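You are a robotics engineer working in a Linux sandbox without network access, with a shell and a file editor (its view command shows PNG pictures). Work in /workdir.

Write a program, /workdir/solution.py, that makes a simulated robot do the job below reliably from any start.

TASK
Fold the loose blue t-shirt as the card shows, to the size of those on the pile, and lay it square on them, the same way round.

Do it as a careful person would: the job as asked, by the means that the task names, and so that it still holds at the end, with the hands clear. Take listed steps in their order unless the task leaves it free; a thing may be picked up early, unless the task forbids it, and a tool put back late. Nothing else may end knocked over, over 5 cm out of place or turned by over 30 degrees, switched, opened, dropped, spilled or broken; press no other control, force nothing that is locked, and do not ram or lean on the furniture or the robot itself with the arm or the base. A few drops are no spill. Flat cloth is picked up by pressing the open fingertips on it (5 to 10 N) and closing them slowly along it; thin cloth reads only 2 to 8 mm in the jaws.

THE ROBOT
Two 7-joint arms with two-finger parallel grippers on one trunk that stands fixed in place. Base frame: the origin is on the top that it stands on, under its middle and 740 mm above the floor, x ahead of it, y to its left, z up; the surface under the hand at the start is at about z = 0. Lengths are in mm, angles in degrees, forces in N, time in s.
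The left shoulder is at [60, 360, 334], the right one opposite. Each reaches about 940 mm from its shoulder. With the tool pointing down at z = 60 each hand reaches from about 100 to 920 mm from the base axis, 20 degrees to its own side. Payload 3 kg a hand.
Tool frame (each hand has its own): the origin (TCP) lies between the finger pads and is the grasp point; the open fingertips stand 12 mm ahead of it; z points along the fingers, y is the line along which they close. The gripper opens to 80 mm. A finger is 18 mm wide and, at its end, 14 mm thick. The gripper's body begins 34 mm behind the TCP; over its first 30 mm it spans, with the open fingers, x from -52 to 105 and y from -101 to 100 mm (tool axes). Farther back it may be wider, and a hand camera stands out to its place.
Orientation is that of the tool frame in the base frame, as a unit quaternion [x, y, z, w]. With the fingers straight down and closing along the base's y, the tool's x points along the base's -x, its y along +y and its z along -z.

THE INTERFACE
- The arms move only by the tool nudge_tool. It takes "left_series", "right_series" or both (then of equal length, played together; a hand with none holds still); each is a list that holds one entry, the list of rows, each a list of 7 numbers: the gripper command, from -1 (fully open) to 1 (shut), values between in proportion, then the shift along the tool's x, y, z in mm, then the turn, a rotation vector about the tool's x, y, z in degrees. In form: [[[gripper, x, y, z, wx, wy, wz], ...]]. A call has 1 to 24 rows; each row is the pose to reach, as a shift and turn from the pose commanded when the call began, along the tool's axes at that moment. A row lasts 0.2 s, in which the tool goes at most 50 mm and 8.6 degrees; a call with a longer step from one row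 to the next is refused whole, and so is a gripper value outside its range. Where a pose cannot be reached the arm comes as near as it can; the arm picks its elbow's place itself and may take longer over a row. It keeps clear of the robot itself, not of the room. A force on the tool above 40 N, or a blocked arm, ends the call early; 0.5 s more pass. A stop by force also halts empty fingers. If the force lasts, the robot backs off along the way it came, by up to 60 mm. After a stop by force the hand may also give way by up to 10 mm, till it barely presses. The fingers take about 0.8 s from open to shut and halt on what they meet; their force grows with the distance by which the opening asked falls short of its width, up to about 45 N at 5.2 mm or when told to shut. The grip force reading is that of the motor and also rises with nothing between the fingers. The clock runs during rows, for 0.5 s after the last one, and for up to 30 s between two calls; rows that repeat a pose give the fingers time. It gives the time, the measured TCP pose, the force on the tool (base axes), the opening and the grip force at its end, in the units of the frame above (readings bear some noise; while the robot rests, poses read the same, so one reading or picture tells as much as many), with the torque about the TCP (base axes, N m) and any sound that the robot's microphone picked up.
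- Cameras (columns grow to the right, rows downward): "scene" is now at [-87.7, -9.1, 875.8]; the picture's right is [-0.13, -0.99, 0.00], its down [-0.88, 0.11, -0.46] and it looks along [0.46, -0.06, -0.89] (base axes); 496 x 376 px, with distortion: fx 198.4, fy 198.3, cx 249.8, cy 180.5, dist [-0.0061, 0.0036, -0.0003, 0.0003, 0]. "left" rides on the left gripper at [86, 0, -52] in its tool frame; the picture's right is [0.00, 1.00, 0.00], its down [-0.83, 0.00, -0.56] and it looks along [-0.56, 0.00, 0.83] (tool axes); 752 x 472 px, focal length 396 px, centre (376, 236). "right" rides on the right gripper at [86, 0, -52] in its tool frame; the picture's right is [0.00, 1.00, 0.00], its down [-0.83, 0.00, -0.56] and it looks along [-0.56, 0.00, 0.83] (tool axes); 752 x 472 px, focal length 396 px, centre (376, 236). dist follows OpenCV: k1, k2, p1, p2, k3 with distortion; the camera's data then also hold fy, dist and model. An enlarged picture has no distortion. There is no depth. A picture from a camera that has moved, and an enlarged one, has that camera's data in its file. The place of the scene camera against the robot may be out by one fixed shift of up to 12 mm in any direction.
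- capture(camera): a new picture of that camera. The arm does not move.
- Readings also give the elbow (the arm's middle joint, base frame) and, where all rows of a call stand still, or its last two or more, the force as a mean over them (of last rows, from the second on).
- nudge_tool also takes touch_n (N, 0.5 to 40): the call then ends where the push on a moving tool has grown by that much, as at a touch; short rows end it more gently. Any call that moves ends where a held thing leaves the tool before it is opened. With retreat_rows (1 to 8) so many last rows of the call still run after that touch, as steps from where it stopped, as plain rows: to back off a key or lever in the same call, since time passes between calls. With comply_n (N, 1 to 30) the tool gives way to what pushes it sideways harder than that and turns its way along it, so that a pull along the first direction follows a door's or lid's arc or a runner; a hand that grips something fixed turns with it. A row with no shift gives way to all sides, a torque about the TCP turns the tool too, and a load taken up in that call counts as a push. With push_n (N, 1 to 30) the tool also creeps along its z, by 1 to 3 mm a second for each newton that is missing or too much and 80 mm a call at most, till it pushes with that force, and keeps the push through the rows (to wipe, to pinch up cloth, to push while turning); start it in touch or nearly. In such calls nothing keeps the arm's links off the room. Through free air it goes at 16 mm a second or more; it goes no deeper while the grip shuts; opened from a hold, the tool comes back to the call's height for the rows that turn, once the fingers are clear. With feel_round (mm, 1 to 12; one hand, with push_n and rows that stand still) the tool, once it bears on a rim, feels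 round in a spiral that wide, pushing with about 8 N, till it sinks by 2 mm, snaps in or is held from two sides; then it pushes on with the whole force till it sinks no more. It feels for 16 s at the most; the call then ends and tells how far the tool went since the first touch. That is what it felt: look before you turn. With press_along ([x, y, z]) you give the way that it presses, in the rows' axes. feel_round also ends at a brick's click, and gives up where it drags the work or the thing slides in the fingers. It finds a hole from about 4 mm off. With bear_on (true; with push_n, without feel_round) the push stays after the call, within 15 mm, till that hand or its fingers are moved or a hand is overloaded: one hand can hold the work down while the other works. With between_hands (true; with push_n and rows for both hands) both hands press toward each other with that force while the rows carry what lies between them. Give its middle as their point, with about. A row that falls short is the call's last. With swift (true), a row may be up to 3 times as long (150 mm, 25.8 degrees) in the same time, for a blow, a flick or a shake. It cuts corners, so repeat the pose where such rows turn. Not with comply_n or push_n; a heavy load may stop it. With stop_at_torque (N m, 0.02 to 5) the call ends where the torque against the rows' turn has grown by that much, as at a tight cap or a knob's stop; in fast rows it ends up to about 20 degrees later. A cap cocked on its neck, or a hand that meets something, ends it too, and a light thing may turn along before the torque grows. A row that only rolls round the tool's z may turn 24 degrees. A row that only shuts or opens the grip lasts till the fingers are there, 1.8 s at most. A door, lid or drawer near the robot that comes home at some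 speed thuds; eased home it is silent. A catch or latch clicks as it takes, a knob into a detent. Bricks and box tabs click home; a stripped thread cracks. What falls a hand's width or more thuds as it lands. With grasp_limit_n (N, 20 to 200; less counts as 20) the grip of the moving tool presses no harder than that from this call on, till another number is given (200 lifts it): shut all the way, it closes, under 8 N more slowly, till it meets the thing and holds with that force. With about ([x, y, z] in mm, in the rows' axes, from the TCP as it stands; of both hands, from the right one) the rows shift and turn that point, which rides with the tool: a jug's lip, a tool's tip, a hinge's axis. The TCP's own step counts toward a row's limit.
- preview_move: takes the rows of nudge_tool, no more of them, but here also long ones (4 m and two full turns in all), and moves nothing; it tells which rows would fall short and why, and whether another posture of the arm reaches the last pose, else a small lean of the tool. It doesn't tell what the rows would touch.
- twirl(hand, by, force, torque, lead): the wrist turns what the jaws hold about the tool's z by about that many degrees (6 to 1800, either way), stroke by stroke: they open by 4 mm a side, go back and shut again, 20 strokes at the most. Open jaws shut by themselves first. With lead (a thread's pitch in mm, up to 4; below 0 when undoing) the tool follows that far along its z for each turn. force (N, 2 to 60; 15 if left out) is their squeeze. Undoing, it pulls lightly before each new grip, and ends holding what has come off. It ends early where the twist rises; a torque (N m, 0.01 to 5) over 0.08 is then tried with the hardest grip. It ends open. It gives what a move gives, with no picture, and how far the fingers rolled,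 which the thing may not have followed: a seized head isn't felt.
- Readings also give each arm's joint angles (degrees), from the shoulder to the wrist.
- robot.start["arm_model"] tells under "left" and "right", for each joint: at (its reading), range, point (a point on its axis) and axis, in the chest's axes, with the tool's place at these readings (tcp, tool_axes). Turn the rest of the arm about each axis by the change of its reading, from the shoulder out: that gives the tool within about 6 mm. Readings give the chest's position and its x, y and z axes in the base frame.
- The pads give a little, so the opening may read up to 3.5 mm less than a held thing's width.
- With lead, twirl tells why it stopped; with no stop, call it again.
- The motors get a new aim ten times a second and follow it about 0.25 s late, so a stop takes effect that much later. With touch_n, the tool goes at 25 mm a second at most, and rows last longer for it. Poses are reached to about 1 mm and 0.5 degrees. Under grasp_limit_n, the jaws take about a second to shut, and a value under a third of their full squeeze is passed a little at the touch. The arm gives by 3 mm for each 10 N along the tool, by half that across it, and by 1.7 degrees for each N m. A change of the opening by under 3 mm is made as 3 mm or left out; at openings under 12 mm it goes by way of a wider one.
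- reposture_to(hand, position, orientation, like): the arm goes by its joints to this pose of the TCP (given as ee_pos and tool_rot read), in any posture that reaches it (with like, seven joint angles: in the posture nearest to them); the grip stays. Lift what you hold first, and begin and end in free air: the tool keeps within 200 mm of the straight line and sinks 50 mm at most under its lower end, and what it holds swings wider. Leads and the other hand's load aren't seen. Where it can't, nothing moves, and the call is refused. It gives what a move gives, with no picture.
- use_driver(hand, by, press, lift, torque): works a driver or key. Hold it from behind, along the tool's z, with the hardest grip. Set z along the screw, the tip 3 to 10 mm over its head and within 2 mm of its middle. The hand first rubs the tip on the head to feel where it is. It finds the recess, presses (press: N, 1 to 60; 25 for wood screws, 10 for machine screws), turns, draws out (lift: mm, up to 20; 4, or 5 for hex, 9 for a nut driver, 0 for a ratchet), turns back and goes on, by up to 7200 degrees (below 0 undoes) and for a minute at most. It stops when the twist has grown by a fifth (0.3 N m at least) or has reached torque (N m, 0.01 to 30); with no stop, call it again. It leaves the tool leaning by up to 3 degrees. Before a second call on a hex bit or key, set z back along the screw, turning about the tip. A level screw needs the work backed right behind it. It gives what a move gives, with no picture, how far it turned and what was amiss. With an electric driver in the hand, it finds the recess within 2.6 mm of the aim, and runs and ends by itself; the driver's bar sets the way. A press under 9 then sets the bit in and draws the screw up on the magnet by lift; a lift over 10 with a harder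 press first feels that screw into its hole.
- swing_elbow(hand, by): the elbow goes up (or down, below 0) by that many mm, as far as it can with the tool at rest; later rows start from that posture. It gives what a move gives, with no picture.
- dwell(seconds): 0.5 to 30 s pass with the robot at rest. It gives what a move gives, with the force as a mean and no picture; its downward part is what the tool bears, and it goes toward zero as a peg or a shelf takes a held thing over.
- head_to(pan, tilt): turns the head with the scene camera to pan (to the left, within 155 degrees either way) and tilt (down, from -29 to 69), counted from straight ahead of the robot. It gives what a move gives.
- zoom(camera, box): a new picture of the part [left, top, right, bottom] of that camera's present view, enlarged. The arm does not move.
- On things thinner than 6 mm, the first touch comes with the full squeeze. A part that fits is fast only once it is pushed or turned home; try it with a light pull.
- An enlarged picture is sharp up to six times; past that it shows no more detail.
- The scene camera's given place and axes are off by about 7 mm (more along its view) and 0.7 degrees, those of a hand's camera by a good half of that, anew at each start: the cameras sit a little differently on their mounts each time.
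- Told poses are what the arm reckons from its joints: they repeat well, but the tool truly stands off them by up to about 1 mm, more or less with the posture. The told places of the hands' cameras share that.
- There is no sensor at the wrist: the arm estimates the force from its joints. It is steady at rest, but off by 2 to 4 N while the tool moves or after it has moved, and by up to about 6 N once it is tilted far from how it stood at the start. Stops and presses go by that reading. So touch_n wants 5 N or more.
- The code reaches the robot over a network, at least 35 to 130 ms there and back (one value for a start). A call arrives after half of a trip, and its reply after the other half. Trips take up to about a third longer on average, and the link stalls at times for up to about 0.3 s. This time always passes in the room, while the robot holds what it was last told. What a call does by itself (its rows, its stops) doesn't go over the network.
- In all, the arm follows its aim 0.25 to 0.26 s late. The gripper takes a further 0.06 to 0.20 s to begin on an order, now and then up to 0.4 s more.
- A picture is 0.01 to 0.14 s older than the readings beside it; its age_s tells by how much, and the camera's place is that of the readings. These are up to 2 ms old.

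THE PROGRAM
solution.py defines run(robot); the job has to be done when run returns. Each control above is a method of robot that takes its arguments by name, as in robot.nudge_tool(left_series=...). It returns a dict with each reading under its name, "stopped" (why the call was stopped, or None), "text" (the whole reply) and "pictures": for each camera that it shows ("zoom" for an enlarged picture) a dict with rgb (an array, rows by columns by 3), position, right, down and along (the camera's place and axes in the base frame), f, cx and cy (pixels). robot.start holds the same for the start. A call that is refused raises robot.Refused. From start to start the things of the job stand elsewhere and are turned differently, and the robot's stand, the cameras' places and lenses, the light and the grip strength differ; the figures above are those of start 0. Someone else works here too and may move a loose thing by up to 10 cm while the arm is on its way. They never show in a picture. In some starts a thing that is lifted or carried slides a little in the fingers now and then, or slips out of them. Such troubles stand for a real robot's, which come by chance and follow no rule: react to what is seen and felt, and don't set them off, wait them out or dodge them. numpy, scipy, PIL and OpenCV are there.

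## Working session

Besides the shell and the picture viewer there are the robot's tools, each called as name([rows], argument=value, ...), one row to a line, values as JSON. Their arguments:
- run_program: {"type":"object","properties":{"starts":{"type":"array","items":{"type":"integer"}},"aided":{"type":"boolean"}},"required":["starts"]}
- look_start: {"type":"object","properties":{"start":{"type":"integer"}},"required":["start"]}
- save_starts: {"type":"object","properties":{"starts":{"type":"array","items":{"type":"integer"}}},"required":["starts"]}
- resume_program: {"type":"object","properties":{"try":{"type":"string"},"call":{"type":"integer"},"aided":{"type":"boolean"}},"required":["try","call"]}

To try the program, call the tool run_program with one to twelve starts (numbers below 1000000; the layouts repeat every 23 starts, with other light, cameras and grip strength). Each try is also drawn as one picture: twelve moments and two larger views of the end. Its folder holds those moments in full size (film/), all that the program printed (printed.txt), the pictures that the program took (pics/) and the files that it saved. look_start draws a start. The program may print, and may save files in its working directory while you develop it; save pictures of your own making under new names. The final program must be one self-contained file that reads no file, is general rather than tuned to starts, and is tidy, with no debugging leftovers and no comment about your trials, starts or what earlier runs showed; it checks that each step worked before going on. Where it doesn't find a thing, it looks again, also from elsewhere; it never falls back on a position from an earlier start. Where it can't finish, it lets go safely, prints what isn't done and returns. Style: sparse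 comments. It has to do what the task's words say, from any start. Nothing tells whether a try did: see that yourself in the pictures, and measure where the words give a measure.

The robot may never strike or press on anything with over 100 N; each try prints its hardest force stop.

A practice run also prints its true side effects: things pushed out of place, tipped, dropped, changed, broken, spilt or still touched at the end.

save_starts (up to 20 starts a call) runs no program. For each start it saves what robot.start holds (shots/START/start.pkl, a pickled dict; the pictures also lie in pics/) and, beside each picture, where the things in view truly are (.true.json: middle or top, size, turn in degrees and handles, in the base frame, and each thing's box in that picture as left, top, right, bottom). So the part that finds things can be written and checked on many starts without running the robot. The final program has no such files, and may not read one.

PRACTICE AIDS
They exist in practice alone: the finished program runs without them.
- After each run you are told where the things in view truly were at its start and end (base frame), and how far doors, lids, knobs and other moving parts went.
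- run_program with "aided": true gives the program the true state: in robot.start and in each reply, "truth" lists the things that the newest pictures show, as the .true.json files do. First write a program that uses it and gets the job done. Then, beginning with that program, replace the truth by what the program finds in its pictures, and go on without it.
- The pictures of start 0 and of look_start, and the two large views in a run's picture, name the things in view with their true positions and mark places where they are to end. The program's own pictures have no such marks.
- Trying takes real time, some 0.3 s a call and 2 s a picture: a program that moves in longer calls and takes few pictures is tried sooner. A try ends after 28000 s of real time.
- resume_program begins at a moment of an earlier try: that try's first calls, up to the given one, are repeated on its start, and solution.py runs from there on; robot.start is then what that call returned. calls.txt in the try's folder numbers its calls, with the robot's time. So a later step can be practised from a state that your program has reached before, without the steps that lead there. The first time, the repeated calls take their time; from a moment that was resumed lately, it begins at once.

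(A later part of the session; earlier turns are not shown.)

```bash
cd /workdir; ls; ls dev; wc -l dev/*.py; cat dev/mk.sh
```

```text
__pycache__
dev
pics
runs
shots
solution.py
start0
tmp
big.py
core.py
dbg.py
devlib.py
e1.py
e10.py
e11.py
e12.py
e13.py
e14.py
e15.py
e16.py
e17.py
e18.py
e19.py
e2.py
e20.py
e21.py
e22.py
e23.py
e24.py
e25.py
e26.py
e27.py
e28.py
e29.py
e3.py
e30.py
e4.py
e5.py
e6.py
e7.py
e8.py
e9.py
ed.py
ends.py
f1.py
f2.py
fit.py
fold.py
ik.py
job.py
job_old.py
lib0.py
lib1.py
main.py
mk.sh
mock.py
mont.py
off.py
r1.py
room.py
rows.py
scan.py
see.py
spread.py
spread_old.py
stack.py
sum.sh
top.py
tow.py
tr.sh
    16 dev/big.py
   214 dev/core.py
    35 dev/dbg.py
    13 dev/devlib.py
    20 dev/e1.py
    64 dev/e10.py
    58 dev/e11.py
    23 dev/e12.py
    66 dev/e13.py
    52 dev/e14.py
    38 dev/e15.py
    55 dev/e16.py
    10 dev/e17.py
    25 dev/e18.py
    31 dev/e19.py
    23 dev/e2.py
     3 dev/e20.py
     5 dev/e21.py
    24 dev/e22.py
    23 dev/e23.py
    15 dev/e24.py
     6 dev/e25.py
    29 dev/e26.py
    13 dev/e27.py
    20 dev/e28.py
     8 dev/e29.py
    23 dev/e3.py
    16 dev/e30.py
    49 dev/e4.py
    28 dev/e5.py
    25 dev/e6.py
    27 dev/e7.py
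    88 dev/e8.py
    47 dev/e9.py
     7 dev/ed.py
    19 dev/ends.py
    50 dev/f1.py
    61 dev/f2.py
   121 dev/fit.py
   117 dev/fold.py
    43 dev/ik.py
   190 dev/job.py
   114 dev/job_old.py
    90 dev/lib0.py
    79 dev/lib1.py
     9 dev/main.py
    56 dev/mock.py
    16 dev/mont.py
     8 dev/off.py
     2 dev/r1.py
    59 dev/room.py
    13 dev/rows.py
    27 dev/scan.py
   115 dev/see.py
   150 dev/spread.py
   148 dev/spread_old.py
    98 dev/stack.py
     9 dev/top.py
    46 dev/tow.py
  2839 total
#!/bin/bash
cd /workdir; cat dev/core.py dev/fit.py dev/room.py dev/see.py dev/tow.py dev/dbg.py dev/job.py dev/spread.py dev/fold.py dev/stack.py dev/top.py dev/devlib.py "$@" > solution.py; python -m py_compile solution.py && echo ok
```

```bash
cd /workdir; cat dev/core.py
```

```text
import itertools

import numpy as np
import cv2
from scipy import ndimage as ndi
from scipy.optimize import least_squares
from scipy.spatial.transform import Rotation as Rot

HANDS = ("left", "right")
SIDE = {"left": 1, "right": -1}
FOOT = {"left": np.array([60.0, 360.0]), "right": np.array([60.0, -360.0])}
OPEN, SHUT = -1.0, 1.0
SWING = 6


def unit(v):
    return np.asarray(v, float) / max(np.linalg.norm(v), 1e-9)


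def perp(u):
    return np.array([-u[1], u[0]])


def heading(v):
    return float(np.degrees(np.arctan2(v[1], v[0])))


def along(deg):
    return np.array([np.cos(np.radians(deg)), np.sin(np.radians(deg))])


def wrap(a, period=360.0):
    return (a + period / 2) % period - period / 2


def at(p, z):
    return np.array([p[0], p[1], z], float)


def dist(a, b):
    return float(np.linalg.norm(np.asarray(a, float) - b))


def jaws(mm):
    return 1 - mm / 40.0


def ori(yaw=0.0, lean=0.0, roll=0.0):
    """Fingers down, closing across the heading yaw; their tips lean toward it and roll to its left."""
    return Rot.from_euler("ZYX", np.stack(np.broadcast_arrays(yaw, 180 - np.asarray(lean), -np.asarray(roll)), -1), degrees=True)


class Trouble(Exception):
    """A step did not work; the job looks again and goes on from what it sees."""


class Arms:
    """Moves the hands. An aim is (x, y, z, yaw, lean, roll, grip); a waypoint is (place, turn, grip), where None keeps a value."""

    def __init__(self, robot):
        self.robot, self.now = robot, robot.start
        self.aim = {h: np.r_[self.measured(h), np.clip(jaws(self.width(h)), -1, 1)] for h in HANDS}
        for h in HANDS:  # DEV
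            if self.width(h) < 25 and self.now[h + "_gripper_force"] > 2: self.aim[h][6] = SHUT  # DEV

    def measured(self, h):
        yaw, pitch, roll = (Rot.from_quat(self.now[h + "_tool_rot"]) * ori().inv()).as_euler("ZYX", degrees=True)
        joints = self.now[h + "_joint angles"]
        wound = SIDE[h] * (joints[6] - joints[0])
        return np.r_[self.now[h + "_ee_pos"], wound + wrap(yaw - wound), -pitch, roll]

    def pos(self, h):
        return self.aim[h][:3].copy()

    def turn(self, h):
        return self.aim[h][3:5].copy()

    def width(self, h):
        return self.now[h + "_grip_width"]

    def holds(self, h):
        return self.aim[h][6] == SHUT and 0.9 < self.width(h) < 40

    def series(self, h, rows):
        back = ori(*self.aim[h][3:6]).inv()
        turns = (back * ori(*rows[:, 3:6].T)).as_rotvec(degrees=True)
        return [np.c_[rows[:, 6], back.apply(rows[:, :3] - self.pos(h)), turns].tolist()]

    def play(self, rows, **options):
        """Runs each hand's rows of aims; True if all were reached."""
        for first in range(0, max(map(len, rows.values())), 24):
            part = {h: r[first:first + 24] for h, r in rows.items()}
            self.now = self.robot.nudge_tool(**{h + "_series": self.series(h, r) for h, r in part.items()}, **options)
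            stop = self.now["stopped"]
            short = "out of reach" in self.now["text"]
            reached = not stop
            self.aim.update({h: r[-1].copy() for h, r in part.items()})
            trace(self, part, options)  # DEV
            for h, aim in self.aim.items():
                pose = self.measured(h)
                if dist(pose[:3], aim[:3]) > 12 or dist(wrap(pose[3:] - aim[3:6]), 0) > 6 or "now the measured one" in (stop or ""):
                    aim[:6], reached = pose, False
                elif (stop or short) and h in part:
                    reached = reached and dist(pose[:3], aim[:3]) < 5
                    aim[:3] = pose[:3]
            if not reached:
                return False
        return True

    def rows(self, ways, step=48.0):
        """Rows that take the hands through their waypoints together."""
        ways = {h: [way] if isinstance(way, tuple) else way for h, way in ways.items()}
        rows = {h: [self.aim[h]] for h in ways}
        for i in range(max(map(len, ways.values()))):
            goals = {h: rows[h][-1].copy() for h in ways}
            for h, way in ways.items():
                for part, value in zip((slice(0, 3), slice(3, 5), 6), way[min(i, len(way) - 1)]):
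                    if value is not None:
                        goals[h][part] = value
                goals[h][5] = 0
            legs = [goals[h] - rows[h][-1] for h in ways]
            n = int(np.ceil(max(max(dist(d[:3], 0) / step, (dist(d[3:5], 0) + abs(d[5])) / 8.3, 1) for d in legs)))
            for h in ways:
                leg = np.linspace(rows[h][-1], goals[h], n + 1)[1:]
                leg[:, 6] = goals[h][6]
                rows[h] += list(leg)
        return {h: np.array(r[1:]) for h, r in rows.items()}

    def move(self, ways, step=48.0, rest=0, smooth=False, **options):
        """A smooth move is averaged over one swing of the hanging shirt, which leaves that still."""
        rows = {h: np.vstack([r] + [r[-1]] * rest) for h, r in self.rows(ways, step).items()}
        if smooth:
            for h, r in rows.items():
                padded = np.vstack([self.aim[h]] * (SWING - 1) + [r] + [r[-1]] * (SWING - 1))
                rows[h] = np.array([np.r_[padded[i:i + SWING, :6].mean(0), r[-1, 6]] for i in range(len(r) + SWING - 1)])
        return self.play(rows, **options)

    def go(self, ways, **options):
        if not self.move(ways, **options):
            raise Trouble("a move fell short")

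    def posture(self, h, p, turn):
        """Joint angles from which the elbow stays upright as the arm swings in to its work."""
        inward = -SIDE[h] * heading(np.asarray(p[:2]) - FOOT[h])
        twist = np.clip(0.5 * (inward - 30), -20, 10)
        return [inward - twist, -15, twist, 130, 0, 65, inward + SIDE[h] * turn[0]]

    def upright(self, hands):
        """Turns each elbow back, a little to its own side, while the hand stays."""
        for h in hands:
            joints = np.array(self.now[h + "_joint angles"])
            twist = joints[2] - 8
            if abs(twist) > 14:
                self.reposture(h, self.pos(h), self.turn(h), joints + [twist * np.cos(np.radians(joints[1])), 0, -twist, 0, 0, 0, 0])

    def reposture(self, h, p, turn, like):
        try:
            self.now = self.robot.reposture_to(hand=h, position=[float(v) for v in p], orientation=ori(*turn).as_quat().tolist(),
                                               like=[float(v) for v in like])
        except self.robot.Refused:
            log("  REFUSED reposture", h, p, np.array(turn), traceback.format_exc()[-200:])  # DEV
            return
        open("trace.txt", "a").write(f"{self.now['t']} repost {h} {self.now[h + '_ee_pos']} q{[round(v) for v in self.now[h + '_joint angles']]} {self.now['stopped']}\n")  # DEV
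        pose = self.measured(h)
        self.aim[h][:6] = np.r_[p, turn, 0] if dist(pose[:3], p) < 5 else pose


# Top views are maps of the table: far side up, the robot's left on the left.
MAP_X, MAP_Y, CELL, MAP_SHAPE = 800.0, 700.0, 2.0, (470, 820)


def map_xy(rows, cols):
    return np.stack([MAP_X - np.asarray(rows) * CELL, MAP_Y - np.asarray(cols) * CELL], -1)


def map_px(p):
    p = np.asarray(p, float)
    return np.stack([MAP_Y - p[..., 1], MAP_X - p[..., 0]], -1) / CELL


MAP = map_xy(*np.indices(MAP_SHAPE))


def points(mask):
    return map_xy(*np.nonzero(mask))


def project(pic, p):
    d = np.asarray(p, float) - pic["position"]
    depth = np.maximum(d @ pic["along"], 1e-3)
    return np.stack([pic["f"] * (d @ pic["right"]) / depth + pic["cx"] - 0.5,
                     pic.get("fy", pic["f"]) * (d @ pic["down"]) / depth + pic["cy"] - 0.5], -1)


def top_view(pic, z=3.0, image=None):
    uv = project(pic, np.dstack([MAP, np.full(MAP_SHAPE, z)])).astype(np.float32)
    return cv2.remap(np.asarray(pic["rgb"]) if image is None else image, uv, None, cv2.INTER_LINEAR)


def warmth(rgb, dark=12):
    f = cv2.GaussianBlur(rgb.astype(np.float32), (0, 0), 0.7)
    return (f[..., 0] - f[..., 2]) / (f[..., 0] + f[..., 2] + dark)


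def largest(mask):
    labels, n = ndi.label(mask)
    return labels == 1 + np.argmax(ndi.sum(mask, labels, range(1, n + 1))) if n else mask


def hull(mask):
    filled = np.zeros(mask.shape, np.uint8)
    if mask.any():
        cv2.fillConvexPoly(filled, cv2.convexHull(cv2.findNonZero(mask.astype(np.uint8))), 1)
    return filled > 0
```

```bash
cd /workdir; cat dev/fit.py dev/room.py dev/see.py dev/tow.py
```

```text
# Half the outline of the flat shirt: (across, down from the collar tips), from the neck to the hem.
HALF = np.array([(0, 21), (32, 16), (58, 0), (85, 17), (162, 48), (239, 88), (266, 112),
                 (207, 203), (175, 198), (173, 472), (0, 472)], float)


def resample(line, step):
    s = np.r_[0, np.cumsum(np.linalg.norm(np.diff(line, axis=0), axis=1))]
    t = np.arange(step / 2, s[-1], step)
    return np.stack([np.interp(t, s, line[:, k]) for k in (0, 1)], 1)


def outline(half):
    """Points round a symmetric outline and their outward normals."""
    p = resample(half, 6.0)
    d = np.gradient(p, axis=0)
    n = np.stack([d[:, 1], -d[:, 0]], 1) / np.linalg.norm(d, axis=1, keepdims=True)
    return np.vstack([p, p * [-1, 1]]), np.vstack([n, n * [-1, 1]])


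class Frame:
    """Where a garment lies: the middle of its collar end and the heading from there to the hem."""

    def __init__(self, origin, down):
        self.origin, self.heading = np.array(origin, float), float(down)
        self.down = along(down)
        self.side = perp(self.down)
        self.axes = np.array([self.side, self.down])

    def table(self, p):
        return self.origin + np.asarray(p, float) @ self.axes

    def own(self, p):
        return (np.asarray(p, float)[..., :2] - self.origin) @ self.axes.T


class Shape:
    """A silhouette in the top view."""

    def __init__(self, mask):
        self.mask = mask
        self.points = points(mask)
        self.area = mask.sum() * CELL ** 2
        self.depth = ndi.gaussian_filter(ndi.distance_transform_edt(mask) - ndi.distance_transform_edt(~mask), 1) * CELL

    def inside(self, p):
        """How far within the edge points lie; below zero outside."""
        return ndi.map_coordinates(self.depth, np.moveaxis(map_px(np.atleast_2d(p))[..., ::-1], -1, 0), order=1, mode="nearest")

    def agreement(self, frame, model, slack=7.0):
        p, n = frame.table(model[0]), model[1] @ frame.axes
        facing = (self.inside(p - 4 * n) - self.inside(p + 4 * n)) / 8
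        return np.exp(-(self.inside(p) / slack) ** 2 / 2) * np.clip((facing - 0.5) / 0.35, 0, 1)

    def refine(self, frame, model, slacks=(14, 9, 6)):
        x = np.r_[frame.origin, frame.heading]
        for slack in slacks:
            w = np.sqrt(self.agreement(Frame(x[:2], x[2]), model, slack))
            x = least_squares(lambda v: np.r_[w * self.inside(Frame(v[:2], v[2]).table(model[0])), 0.05 * (v - x)],
                              x, x_scale=[1, 1, 0.3], max_nfev=8).x
        return Frame(x[:2], x[2])

    def fits(self, model, headings=range(0, 360, 5), count=6):
        """The best places for a model outline, of which only a part may show."""
        shrink, reach = 3, 64
        field = cv2.resize(self.mask.astype(np.float32), None, fx=1 / shrink, fy=1 / shrink, interpolation=cv2.INTER_AREA)
        middle = model[0].mean(0)
        found = []
        for down in headings:
            axes = Frame((0, 0), down).axes
            kernel = np.zeros((2 * reach + 1,) * 2, np.float32)
            for gap in (-12, -6, 6, 12):
                q = np.round(reach - (model[0] - middle + gap * model[1]) @ axes / (CELL * shrink)).astype(int)
                np.add.at(kernel, (q[:, 0], q[:, 1]), -np.sign(gap))
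            score = cv2.filter2D(field, -1, kernel, borderType=cv2.BORDER_CONSTANT)
            r, c = np.unravel_index(score.argmax(), score.shape)
            found.append((score.max(), Frame(map_xy(r * shrink + 1, c * shrink + 1) - middle @ axes, down)))
        peaks = [f for i, f in enumerate(found) if f[0] >= max(found[i - 1][0], found[(i + 1) % len(found)][0])]
        frames = [self.refine(f, model) for _, f in sorted(peaks, key=lambda f: -f[0])[:count]]
        return sorted(frames, key=lambda f: -self.agreement(f, model).sum())

    def shift(self, cloth, table, p, reach=60, size=75):
        """How far the silhouette has to be moved to agree with a closer look round p."""
        c, r = np.round(map_px(p)).astype(int)
        pad = reach + size
        seen = np.pad(cloth.astype(np.float32) - table, pad)[r + reach:r + pad + size + 1, c + reach:c + pad + size + 1]
        known = np.pad(np.tanh(self.depth / 4).astype(np.float32), pad, constant_values=-1)[r:r + 2 * pad + 1, c:c + 2 * pad + 1]
        moves = (np.moveaxis(np.indices((2 * reach + 1,) * 2), 0, -1) - reach) * CELL
        score = cv2.matchTemplate(known, seen, cv2.TM_CCORR) - 4 * np.linalg.norm(moves, axis=-1)
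        return moves[np.unravel_index(score.argmax(), score.shape)]

    def edge(self, p, out, within=35.0):
        """Where a line through p leaves the silhouette, or None."""
        line = p + np.arange(-within, within)[:, None] * unit(out)
        d = self.inside(line)
        leaves = np.nonzero((d[:-1] > 0) & (d[1:] <= 0))[0]
        return line[leaves[np.argmin(np.abs(leaves - within))]] + unit(out) / 2 if len(leaves) else None

    def tip(self, p, out, within=45.0):
        """The farthest point in a direction, near p, or None."""
        near = self.points[np.linalg.norm(self.points - p, axis=1) < within]
        if not len(near):
            return None
        k = near @ unit(out)
        return near[k > k.max() - 2.5].mean(0) + unit(out) * 2

    def corners(self):
        """The outer corners: each one's place, the way out of it and how sharp it is."""
        found = []
        for p in cv2.approxPolyDP(cv2.convexHull(self.points.astype(np.float32)), 10, True)[:, 0].astype(float):
            near = self.points[np.linalg.norm(self.points - p, axis=1) < 45]
            found.append((p, unit(p - near.mean(0)), 1 - len(near) * CELL ** 2 / (np.pi * 45 ** 2 / 2)))
        return found


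SHIRT = outline(HALF)
AREA = 2 * cv2.contourArea(HALF.astype(np.float32))
TOP = tuple(a[(SHIRT[0][:, 1] < 70)] for a in SHIRT)
BODY = tuple(a[(SHIRT[0][:, 1] > 260)] for a in SHIRT)
AHEAD = range(-30, 31, 5)


# Balls (x, y, z, radius in tool axes) that cover a hand, its camera and its wrist.
BALLS = np.array([(0, 72, -62, 32), (0, -72, -62, 32), (0, 26, -70, 38), (0, -26, -70, 38), (80, 0, -60, 28),
                  (-30, 0, -56, 24), (0, 0, -135, 50), (0, 0, -205, 58), (0, 0, -275, 58)], float)
RADII = np.r_[BALLS[:, 3], 64]
LEANS = range(-36, 37, 6)


def skeleton(h, p, q):
    """The balls' middles for one or many turns of the hand; the last is the middle of the wrist."""
    m = q.as_matrix().reshape(-1, 3, 3)
    balls = np.asarray(p, float) + BALLS[:, :3] @ m.transpose(0, 2, 1)
    z = m[:, :, 2]
    joint = p - 210 * z
    back = at(FOOT[h], 650) - joint
    back -= z * (back * z).sum(1, keepdims=True)
    wrist = joint + 88 * back / np.linalg.norm(back, axis=1, keepdims=True)
    return np.concatenate([balls, wrist[:, None]], 1)


def apart(aims):
    a, b = (skeleton(h, aims[h][:3], ori(*aims[h][3:5]))[0] for h in HANDS)
    return float((np.linalg.norm(a[:, None] - b, axis=2) - RADII[:, None] - RADII).min())


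class Room:
    """The wall behind the table, with sockets on its left, and the near left corner of the tent card in front of it."""

    def __init__(self, wall, card):
        self.wall, self.card = wall, card
        self.right = max(-240.0, card.origin[1] + 130, card.table([0, 200])[1] + 130)
        self.middle = max(0.0, self.right + 165)
        self.free = (MAP[..., 0] < wall + 10) & (MAP[..., 0] > 20) & (MAP[..., 1] > -380) & (self.card_gap(MAP, 0) > 0)

    def card_gap(self, p, z):
        side, depth = np.moveaxis(self.card.own(p), -1, 0)
        front = 0.33 * z - 0.94 * depth
        return np.maximum(np.hypot(np.maximum(side, 0), np.maximum(front, 0)) + np.minimum(np.maximum(side, front), 0), z - 270)

    def margin(self, h, p, q):
        """The least of a hand's clearance and of what is left of the arm's reach."""
        s = skeleton(h, p, q)
        x, y, z = np.moveaxis(s, -1, 0)
        gaps = [self.wall + np.where(z - RADII > 110, 15, -16 * (y > 230)) - x,
                self.card_gap(s, z),
                np.hypot(x - np.clip(x, 0, np.where(z - RADII < 130, 40, 0)), y) - 38, z + 12]
        gaps += [np.maximum(np.hypot(x - fx, y - fy) - np.where(z - RADII < 60, 105, 85), z - 420) for fx, fy in FOOT.values()]
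        reach = np.linalg.norm(s[:, -1] - at(FOOT[h], 334), axis=1)
        return np.minimum.reduce([(np.minimum.reduce(gaps) - RADII).min(1), 0.4 * (reach - 215), 700 - reach])

    def turn(self, h, spots, yaws, leans=LEANS):
        """The plainest turn (yaw, lean) that suits all spots, and its margin; yaws maps each to a cost."""
        out = heading(np.asarray(spots[0])[:2] - FOOT[h])
        yaw, tilt, cost = np.array([(yaw, tilt, cost) for yaw, cost in yaws.items() for tilt in leans], float).T
        wound = SIDE[h] * (yaw - out)
        margin = np.min([self.margin(h, p, ori(yaw, tilt)) for p in spots] + [2 * (105 - wound), 2 * (wound + 170)], 0)
        best = np.argmin(cost + abs(tilt) + 0.08 * abs(wound) + 4 * np.maximum(16 - margin, 0) + 30 * np.maximum(-margin, 0))
        return (yaw[best], tilt[best]), float(margin[best])


SIZE = np.array([214.0, 244.0])
FOLDED = outline(np.array([(0, -116), (50, -114), (95, -106), (103, -40), (105, 70), (104, 111), (0, 112)], float))


def blue(rgb):
    sure = ndi.binary_opening(warmth(rgb, 100) < -0.21)
    return ndi.binary_opening((warmth(rgb) < -0.25) & ndi.binary_dilation(sure, iterations=2))


# Where the open fingers show to a hand camera that sits as told: columns from the middle, and top row.
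PADS = np.array([(152.0, 359.0)] * 2)


def find_pads(pic):
    light = cv2.GaussianBlur(np.asarray(pic["rgb"]).max(2).astype(np.float32), (0, 0), 1.2)[320:440]
    found = []
    for half in (light[:, 110:280], light[:, 641:471:-1]):
        pad, behind = np.percentile(half, [8, 70])
        dark = largest(ndi.binary_opening(half < 0.65 * pad + 0.35 * behind, np.ones((9, 9))))
        inner = np.nonzero(dark.any(0))[0].max(initial=0)
        if inner < 45:
            return PADS
        found.append((265.5 - inner, 320 + np.median(dark[:, inner - 40:inner - 18].argmax(0))))
    return np.array(found)


def remounted(pic, pads, depth=100.0):
    """The picture with its camera put where the view of the fingers shows it to be."""
    seen = depth * PADS[:, 0].sum() / pads[:, 0].sum()
    right = (pads[0, 0] - pads[1, 0]) / 2 * seen / pic["f"]
    down = ((PADS[0, 1] - pic["cy"]) * depth - (pads[:, 1].mean() - pic["cy"]) * seen) / pic["f"]
    axes = np.array([pic["right"], pic["down"], pic["along"]])
    return dict(pic, position=pic["position"] + np.array([right, down, depth - seen]) @ axes)


def wood(top):
    """The bare table in a top view."""
    warm = warmth(top)
    return warm > 0.55 * np.median(warm[warm > 0.1]) if (warm > 0.1).any() else warm > 0.1


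def find_wall(pic):
    bare = ndi.binary_opening(wood(top_view(pic, 0)), iterations=3)[:, (MAP[0, :, 1] > -150) & (MAP[0, :, 1] < 330)]
    rows = np.nonzero(bare.mean(1) > 0.3)[0]
    return float(MAP[rows[0], 0, 0]) if len(rows) else None


def find_card(pic, wall):
    """The card's near left corner, facing along its depth; None if there is none."""
    top = top_view(pic, 0)
    light, bare = top.astype(float).mean(2), wood(top)
    paper = ~bare & ~blue(top) & (light > 0.5 * np.median(light[bare])) & (MAP[..., 0] > 200) & (MAP[..., 0] < wall - 20)
    paper = largest(ndi.binary_opening(ndi.binary_fill_holes(ndi.binary_closing(paper, iterations=2)), iterations=4))
    if paper.sum() * CELL ** 2 < 8000:
        return None
    hull = cv2.approxPolyDP(cv2.convexHull(points(paper).astype(np.float32)), 7, True)[:, 0]
    a, b = max(zip(hull, np.roll(hull, -1, 0)), key=lambda e: 2 * (e[0][1] - e[1][1]) - dist(*e))
    front = Frame(a, heading(perp(b - a)))
    own = front.own(points(paper))
    return Frame(front.table([own[own[:, 1] < 25, 0].max(), 0]), front.heading)


def relief(pics, xy, heights):
    """The height at each place of a grid, from pictures taken side by side."""
    def grain(pic):
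        light = np.log(np.asarray(pic["rgb"], np.float32).sum(2) + 20)
        return cv2.GaussianBlur(light, (0, 0), 0.8) - cv2.GaussianBlur(light, (0, 0), 5)

    grains, score = [grain(p) for p in pics], []
    for z in heights:
        grid = np.dstack([xy, np.full(xy.shape[:2], z)])
        seen = np.array([cv2.remap(g, project(p, grid).astype(np.float32), None, cv2.INTER_LINEAR) for p, g in zip(pics, grains)])
        common, total = (cv2.GaussianBlur(v, (0, 0), 2.5) for v in (seen.mean(0) ** 2, (seen ** 2).mean(0)))
        score.append(common / (total + 1e-6))
    return ndi.median_filter(heights[np.argmax(score, 0)], 5)


def grid(frame, half):
    g = np.arange(-half, half + 1, CELL)
    return frame.table(np.stack(np.meshgrid(g, g), -1))


def pile_mask(top):
    return largest(ndi.binary_fill_holes(ndi.binary_closing(blue(top) & (MAP[..., 1] < -390), iterations=6)))


def box_frame(dots, toward):
    """The middle of a squarish set of points, facing the way of its sides nearest to a heading, and its size."""
    middle, _, angle = cv2.minAreaRect(dots.astype(np.float32))
    frame = Frame(middle, toward + wrap(angle - toward, 90))
    return frame, np.ptp(frame.own(dots), axis=0)


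class Pile(Frame):
    """The top shirt of the pile, facing toward its collar, as pictures from above show it."""

    def __init__(self, pics):
        middle = points(pile_mask(top_view(pics[0], 40))).mean(0)
        self.height = float(np.median(relief(pics, grid(Frame(middle, 0), 70), np.arange(0, 130, 1.0)))) + 6
        top = top_view(pics[0], self.height - 14)
        self.shape = Shape(pile_mask(top))
        motif = points(ndi.binary_erosion(self.shape.mask, iterations=6) & wood(top))
        toward = heading(self.shape.points.mean(0) - motif.mean(0)) if len(motif) > 100 else 0
        frame = self.shape.refine(box_frame(self.shape.points, toward)[0], FOLDED)
        super().__init__(frame.origin, frame.heading)

    def load(self, pics):
        """The points of the cloth that lies on the pile or juts over it."""
        xy = grid(self, 220)
        heights = relief(pics, xy, self.height + np.arange(-30, 50, 2.0))
        uv = project(pics[0], np.dstack([xy, np.clip(heights, self.height, self.height + 15)]))
        cloth = blue(cv2.remap(np.asarray(pics[0]["rgb"]), uv.astype(np.float32), None, cv2.INTER_LINEAR))
        return xy[largest(ndi.binary_opening(cloth & ((heights > self.height) | (self.shape.inside(xy) < -4)), iterations=2))]


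# A shirt towed by a corner of its fold follows like a trailer whose axle lies HITCH behind the fingers.
HITCH, SKEW, KNOTS, STEPS = 115.0, 5.0, 6, 24
GYRATION = 84.0
RIM = np.array([(a, b) for a in (-1, -0.5, 0, 0.5, 1) for b in (-1, -0.5, 0, 0.5, 1) if max(abs(a), abs(b)) == 1]) * (100, 116)
CORNERS = RIM[np.abs(RIM).min(1) >= 100]


def misplaced(frame, goal):
    return float(np.abs(goal.own(frame.table(CORNERS)) - CORNERS).max())


def trail(frame, grip, bends, length):
    """The ways of the fingers and of the shirt's rim, the headings of the pull, and where the shirt ends."""
    bends = np.interp(np.linspace(0, 1, STEPS), np.linspace(0, 1, len(bends)), bends)
    pull = heading(grip - frame.origin) - SKEW + np.r_[0, np.cumsum(np.degrees(bends * length / STEPS / HITCH))]
    steps = along((pull[1:] + pull[:-1]) / 2).T * length / STEPS
    ahead = along(pull).T
    hand = grip + np.vstack([(0, 0), np.cumsum(steps, 0)]) + HITCH * (ahead - ahead[0])
    middle, turn = hand - dist(grip, frame.origin) * along(pull + SKEW).T, frame.heading + pull - pull[0]
    rim = middle[:, None] + RIM[:, :1] * along(turn + 90).T[:, None] + RIM[:, 1:] * along(turn).T[:, None]
    return hand, rim, pull, Frame(middle[-1], turn[-1])


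def tow_plan(start, grip, goal, room):
    """A smooth tow that keeps off the card and the arm's foot as well as it can."""
    def cost(x):
        hand, rim, _, end = trail(start, grip, x[1:], 100 * x[0])
        brush = np.r_[np.linalg.norm(rim - FOOT["right"], axis=2).min(1) - 85, room.card_gap(rim, 0).min(1)]
        knock = np.r_[np.linalg.norm(hand - FOOT["right"], axis=1) - 185, room.card_gap(hand, 0) - 95]
        return np.r_[0.08 * np.minimum(brush, 0), 0.2 * np.minimum(knock, 0), 2 * x[1:], 3 * np.diff(x[1:]), 0.5 * x[0],
                     0.25 * (end.table(CORNERS) - goal.table(CORNERS)).ravel(), hand[-1] - goal.table(start.own(grip))]

    guess = np.r_[max(dist(start.origin, goal.origin), 10) / 100, np.zeros(KNOTS)]
    x = least_squares(cost, guess, bounds=(np.r_[0, [-1.0] * KNOTS], np.r_[15, [1.0] * KNOTS]), max_nfev=40, ftol=1e-4).x
    return trail(start, grip, x[1:], 100 * x[0])


def tugs(frame, grip):
    """Short pulls at a corner of a shirt that lies flat: the way of the fingers, and where the shirt then lies."""
    arm = grip - frame.origin
    for angle, length in itertools.product(range(-50, 51, 10), range(2, 50, 2)):
        slide = length * along(heading(arm) + angle)
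        turn = perp(arm) @ slide / GYRATION ** 2
        yield slide + turn * perp(arm), Frame(frame.origin + slide, frame.heading + np.degrees(turn))
```

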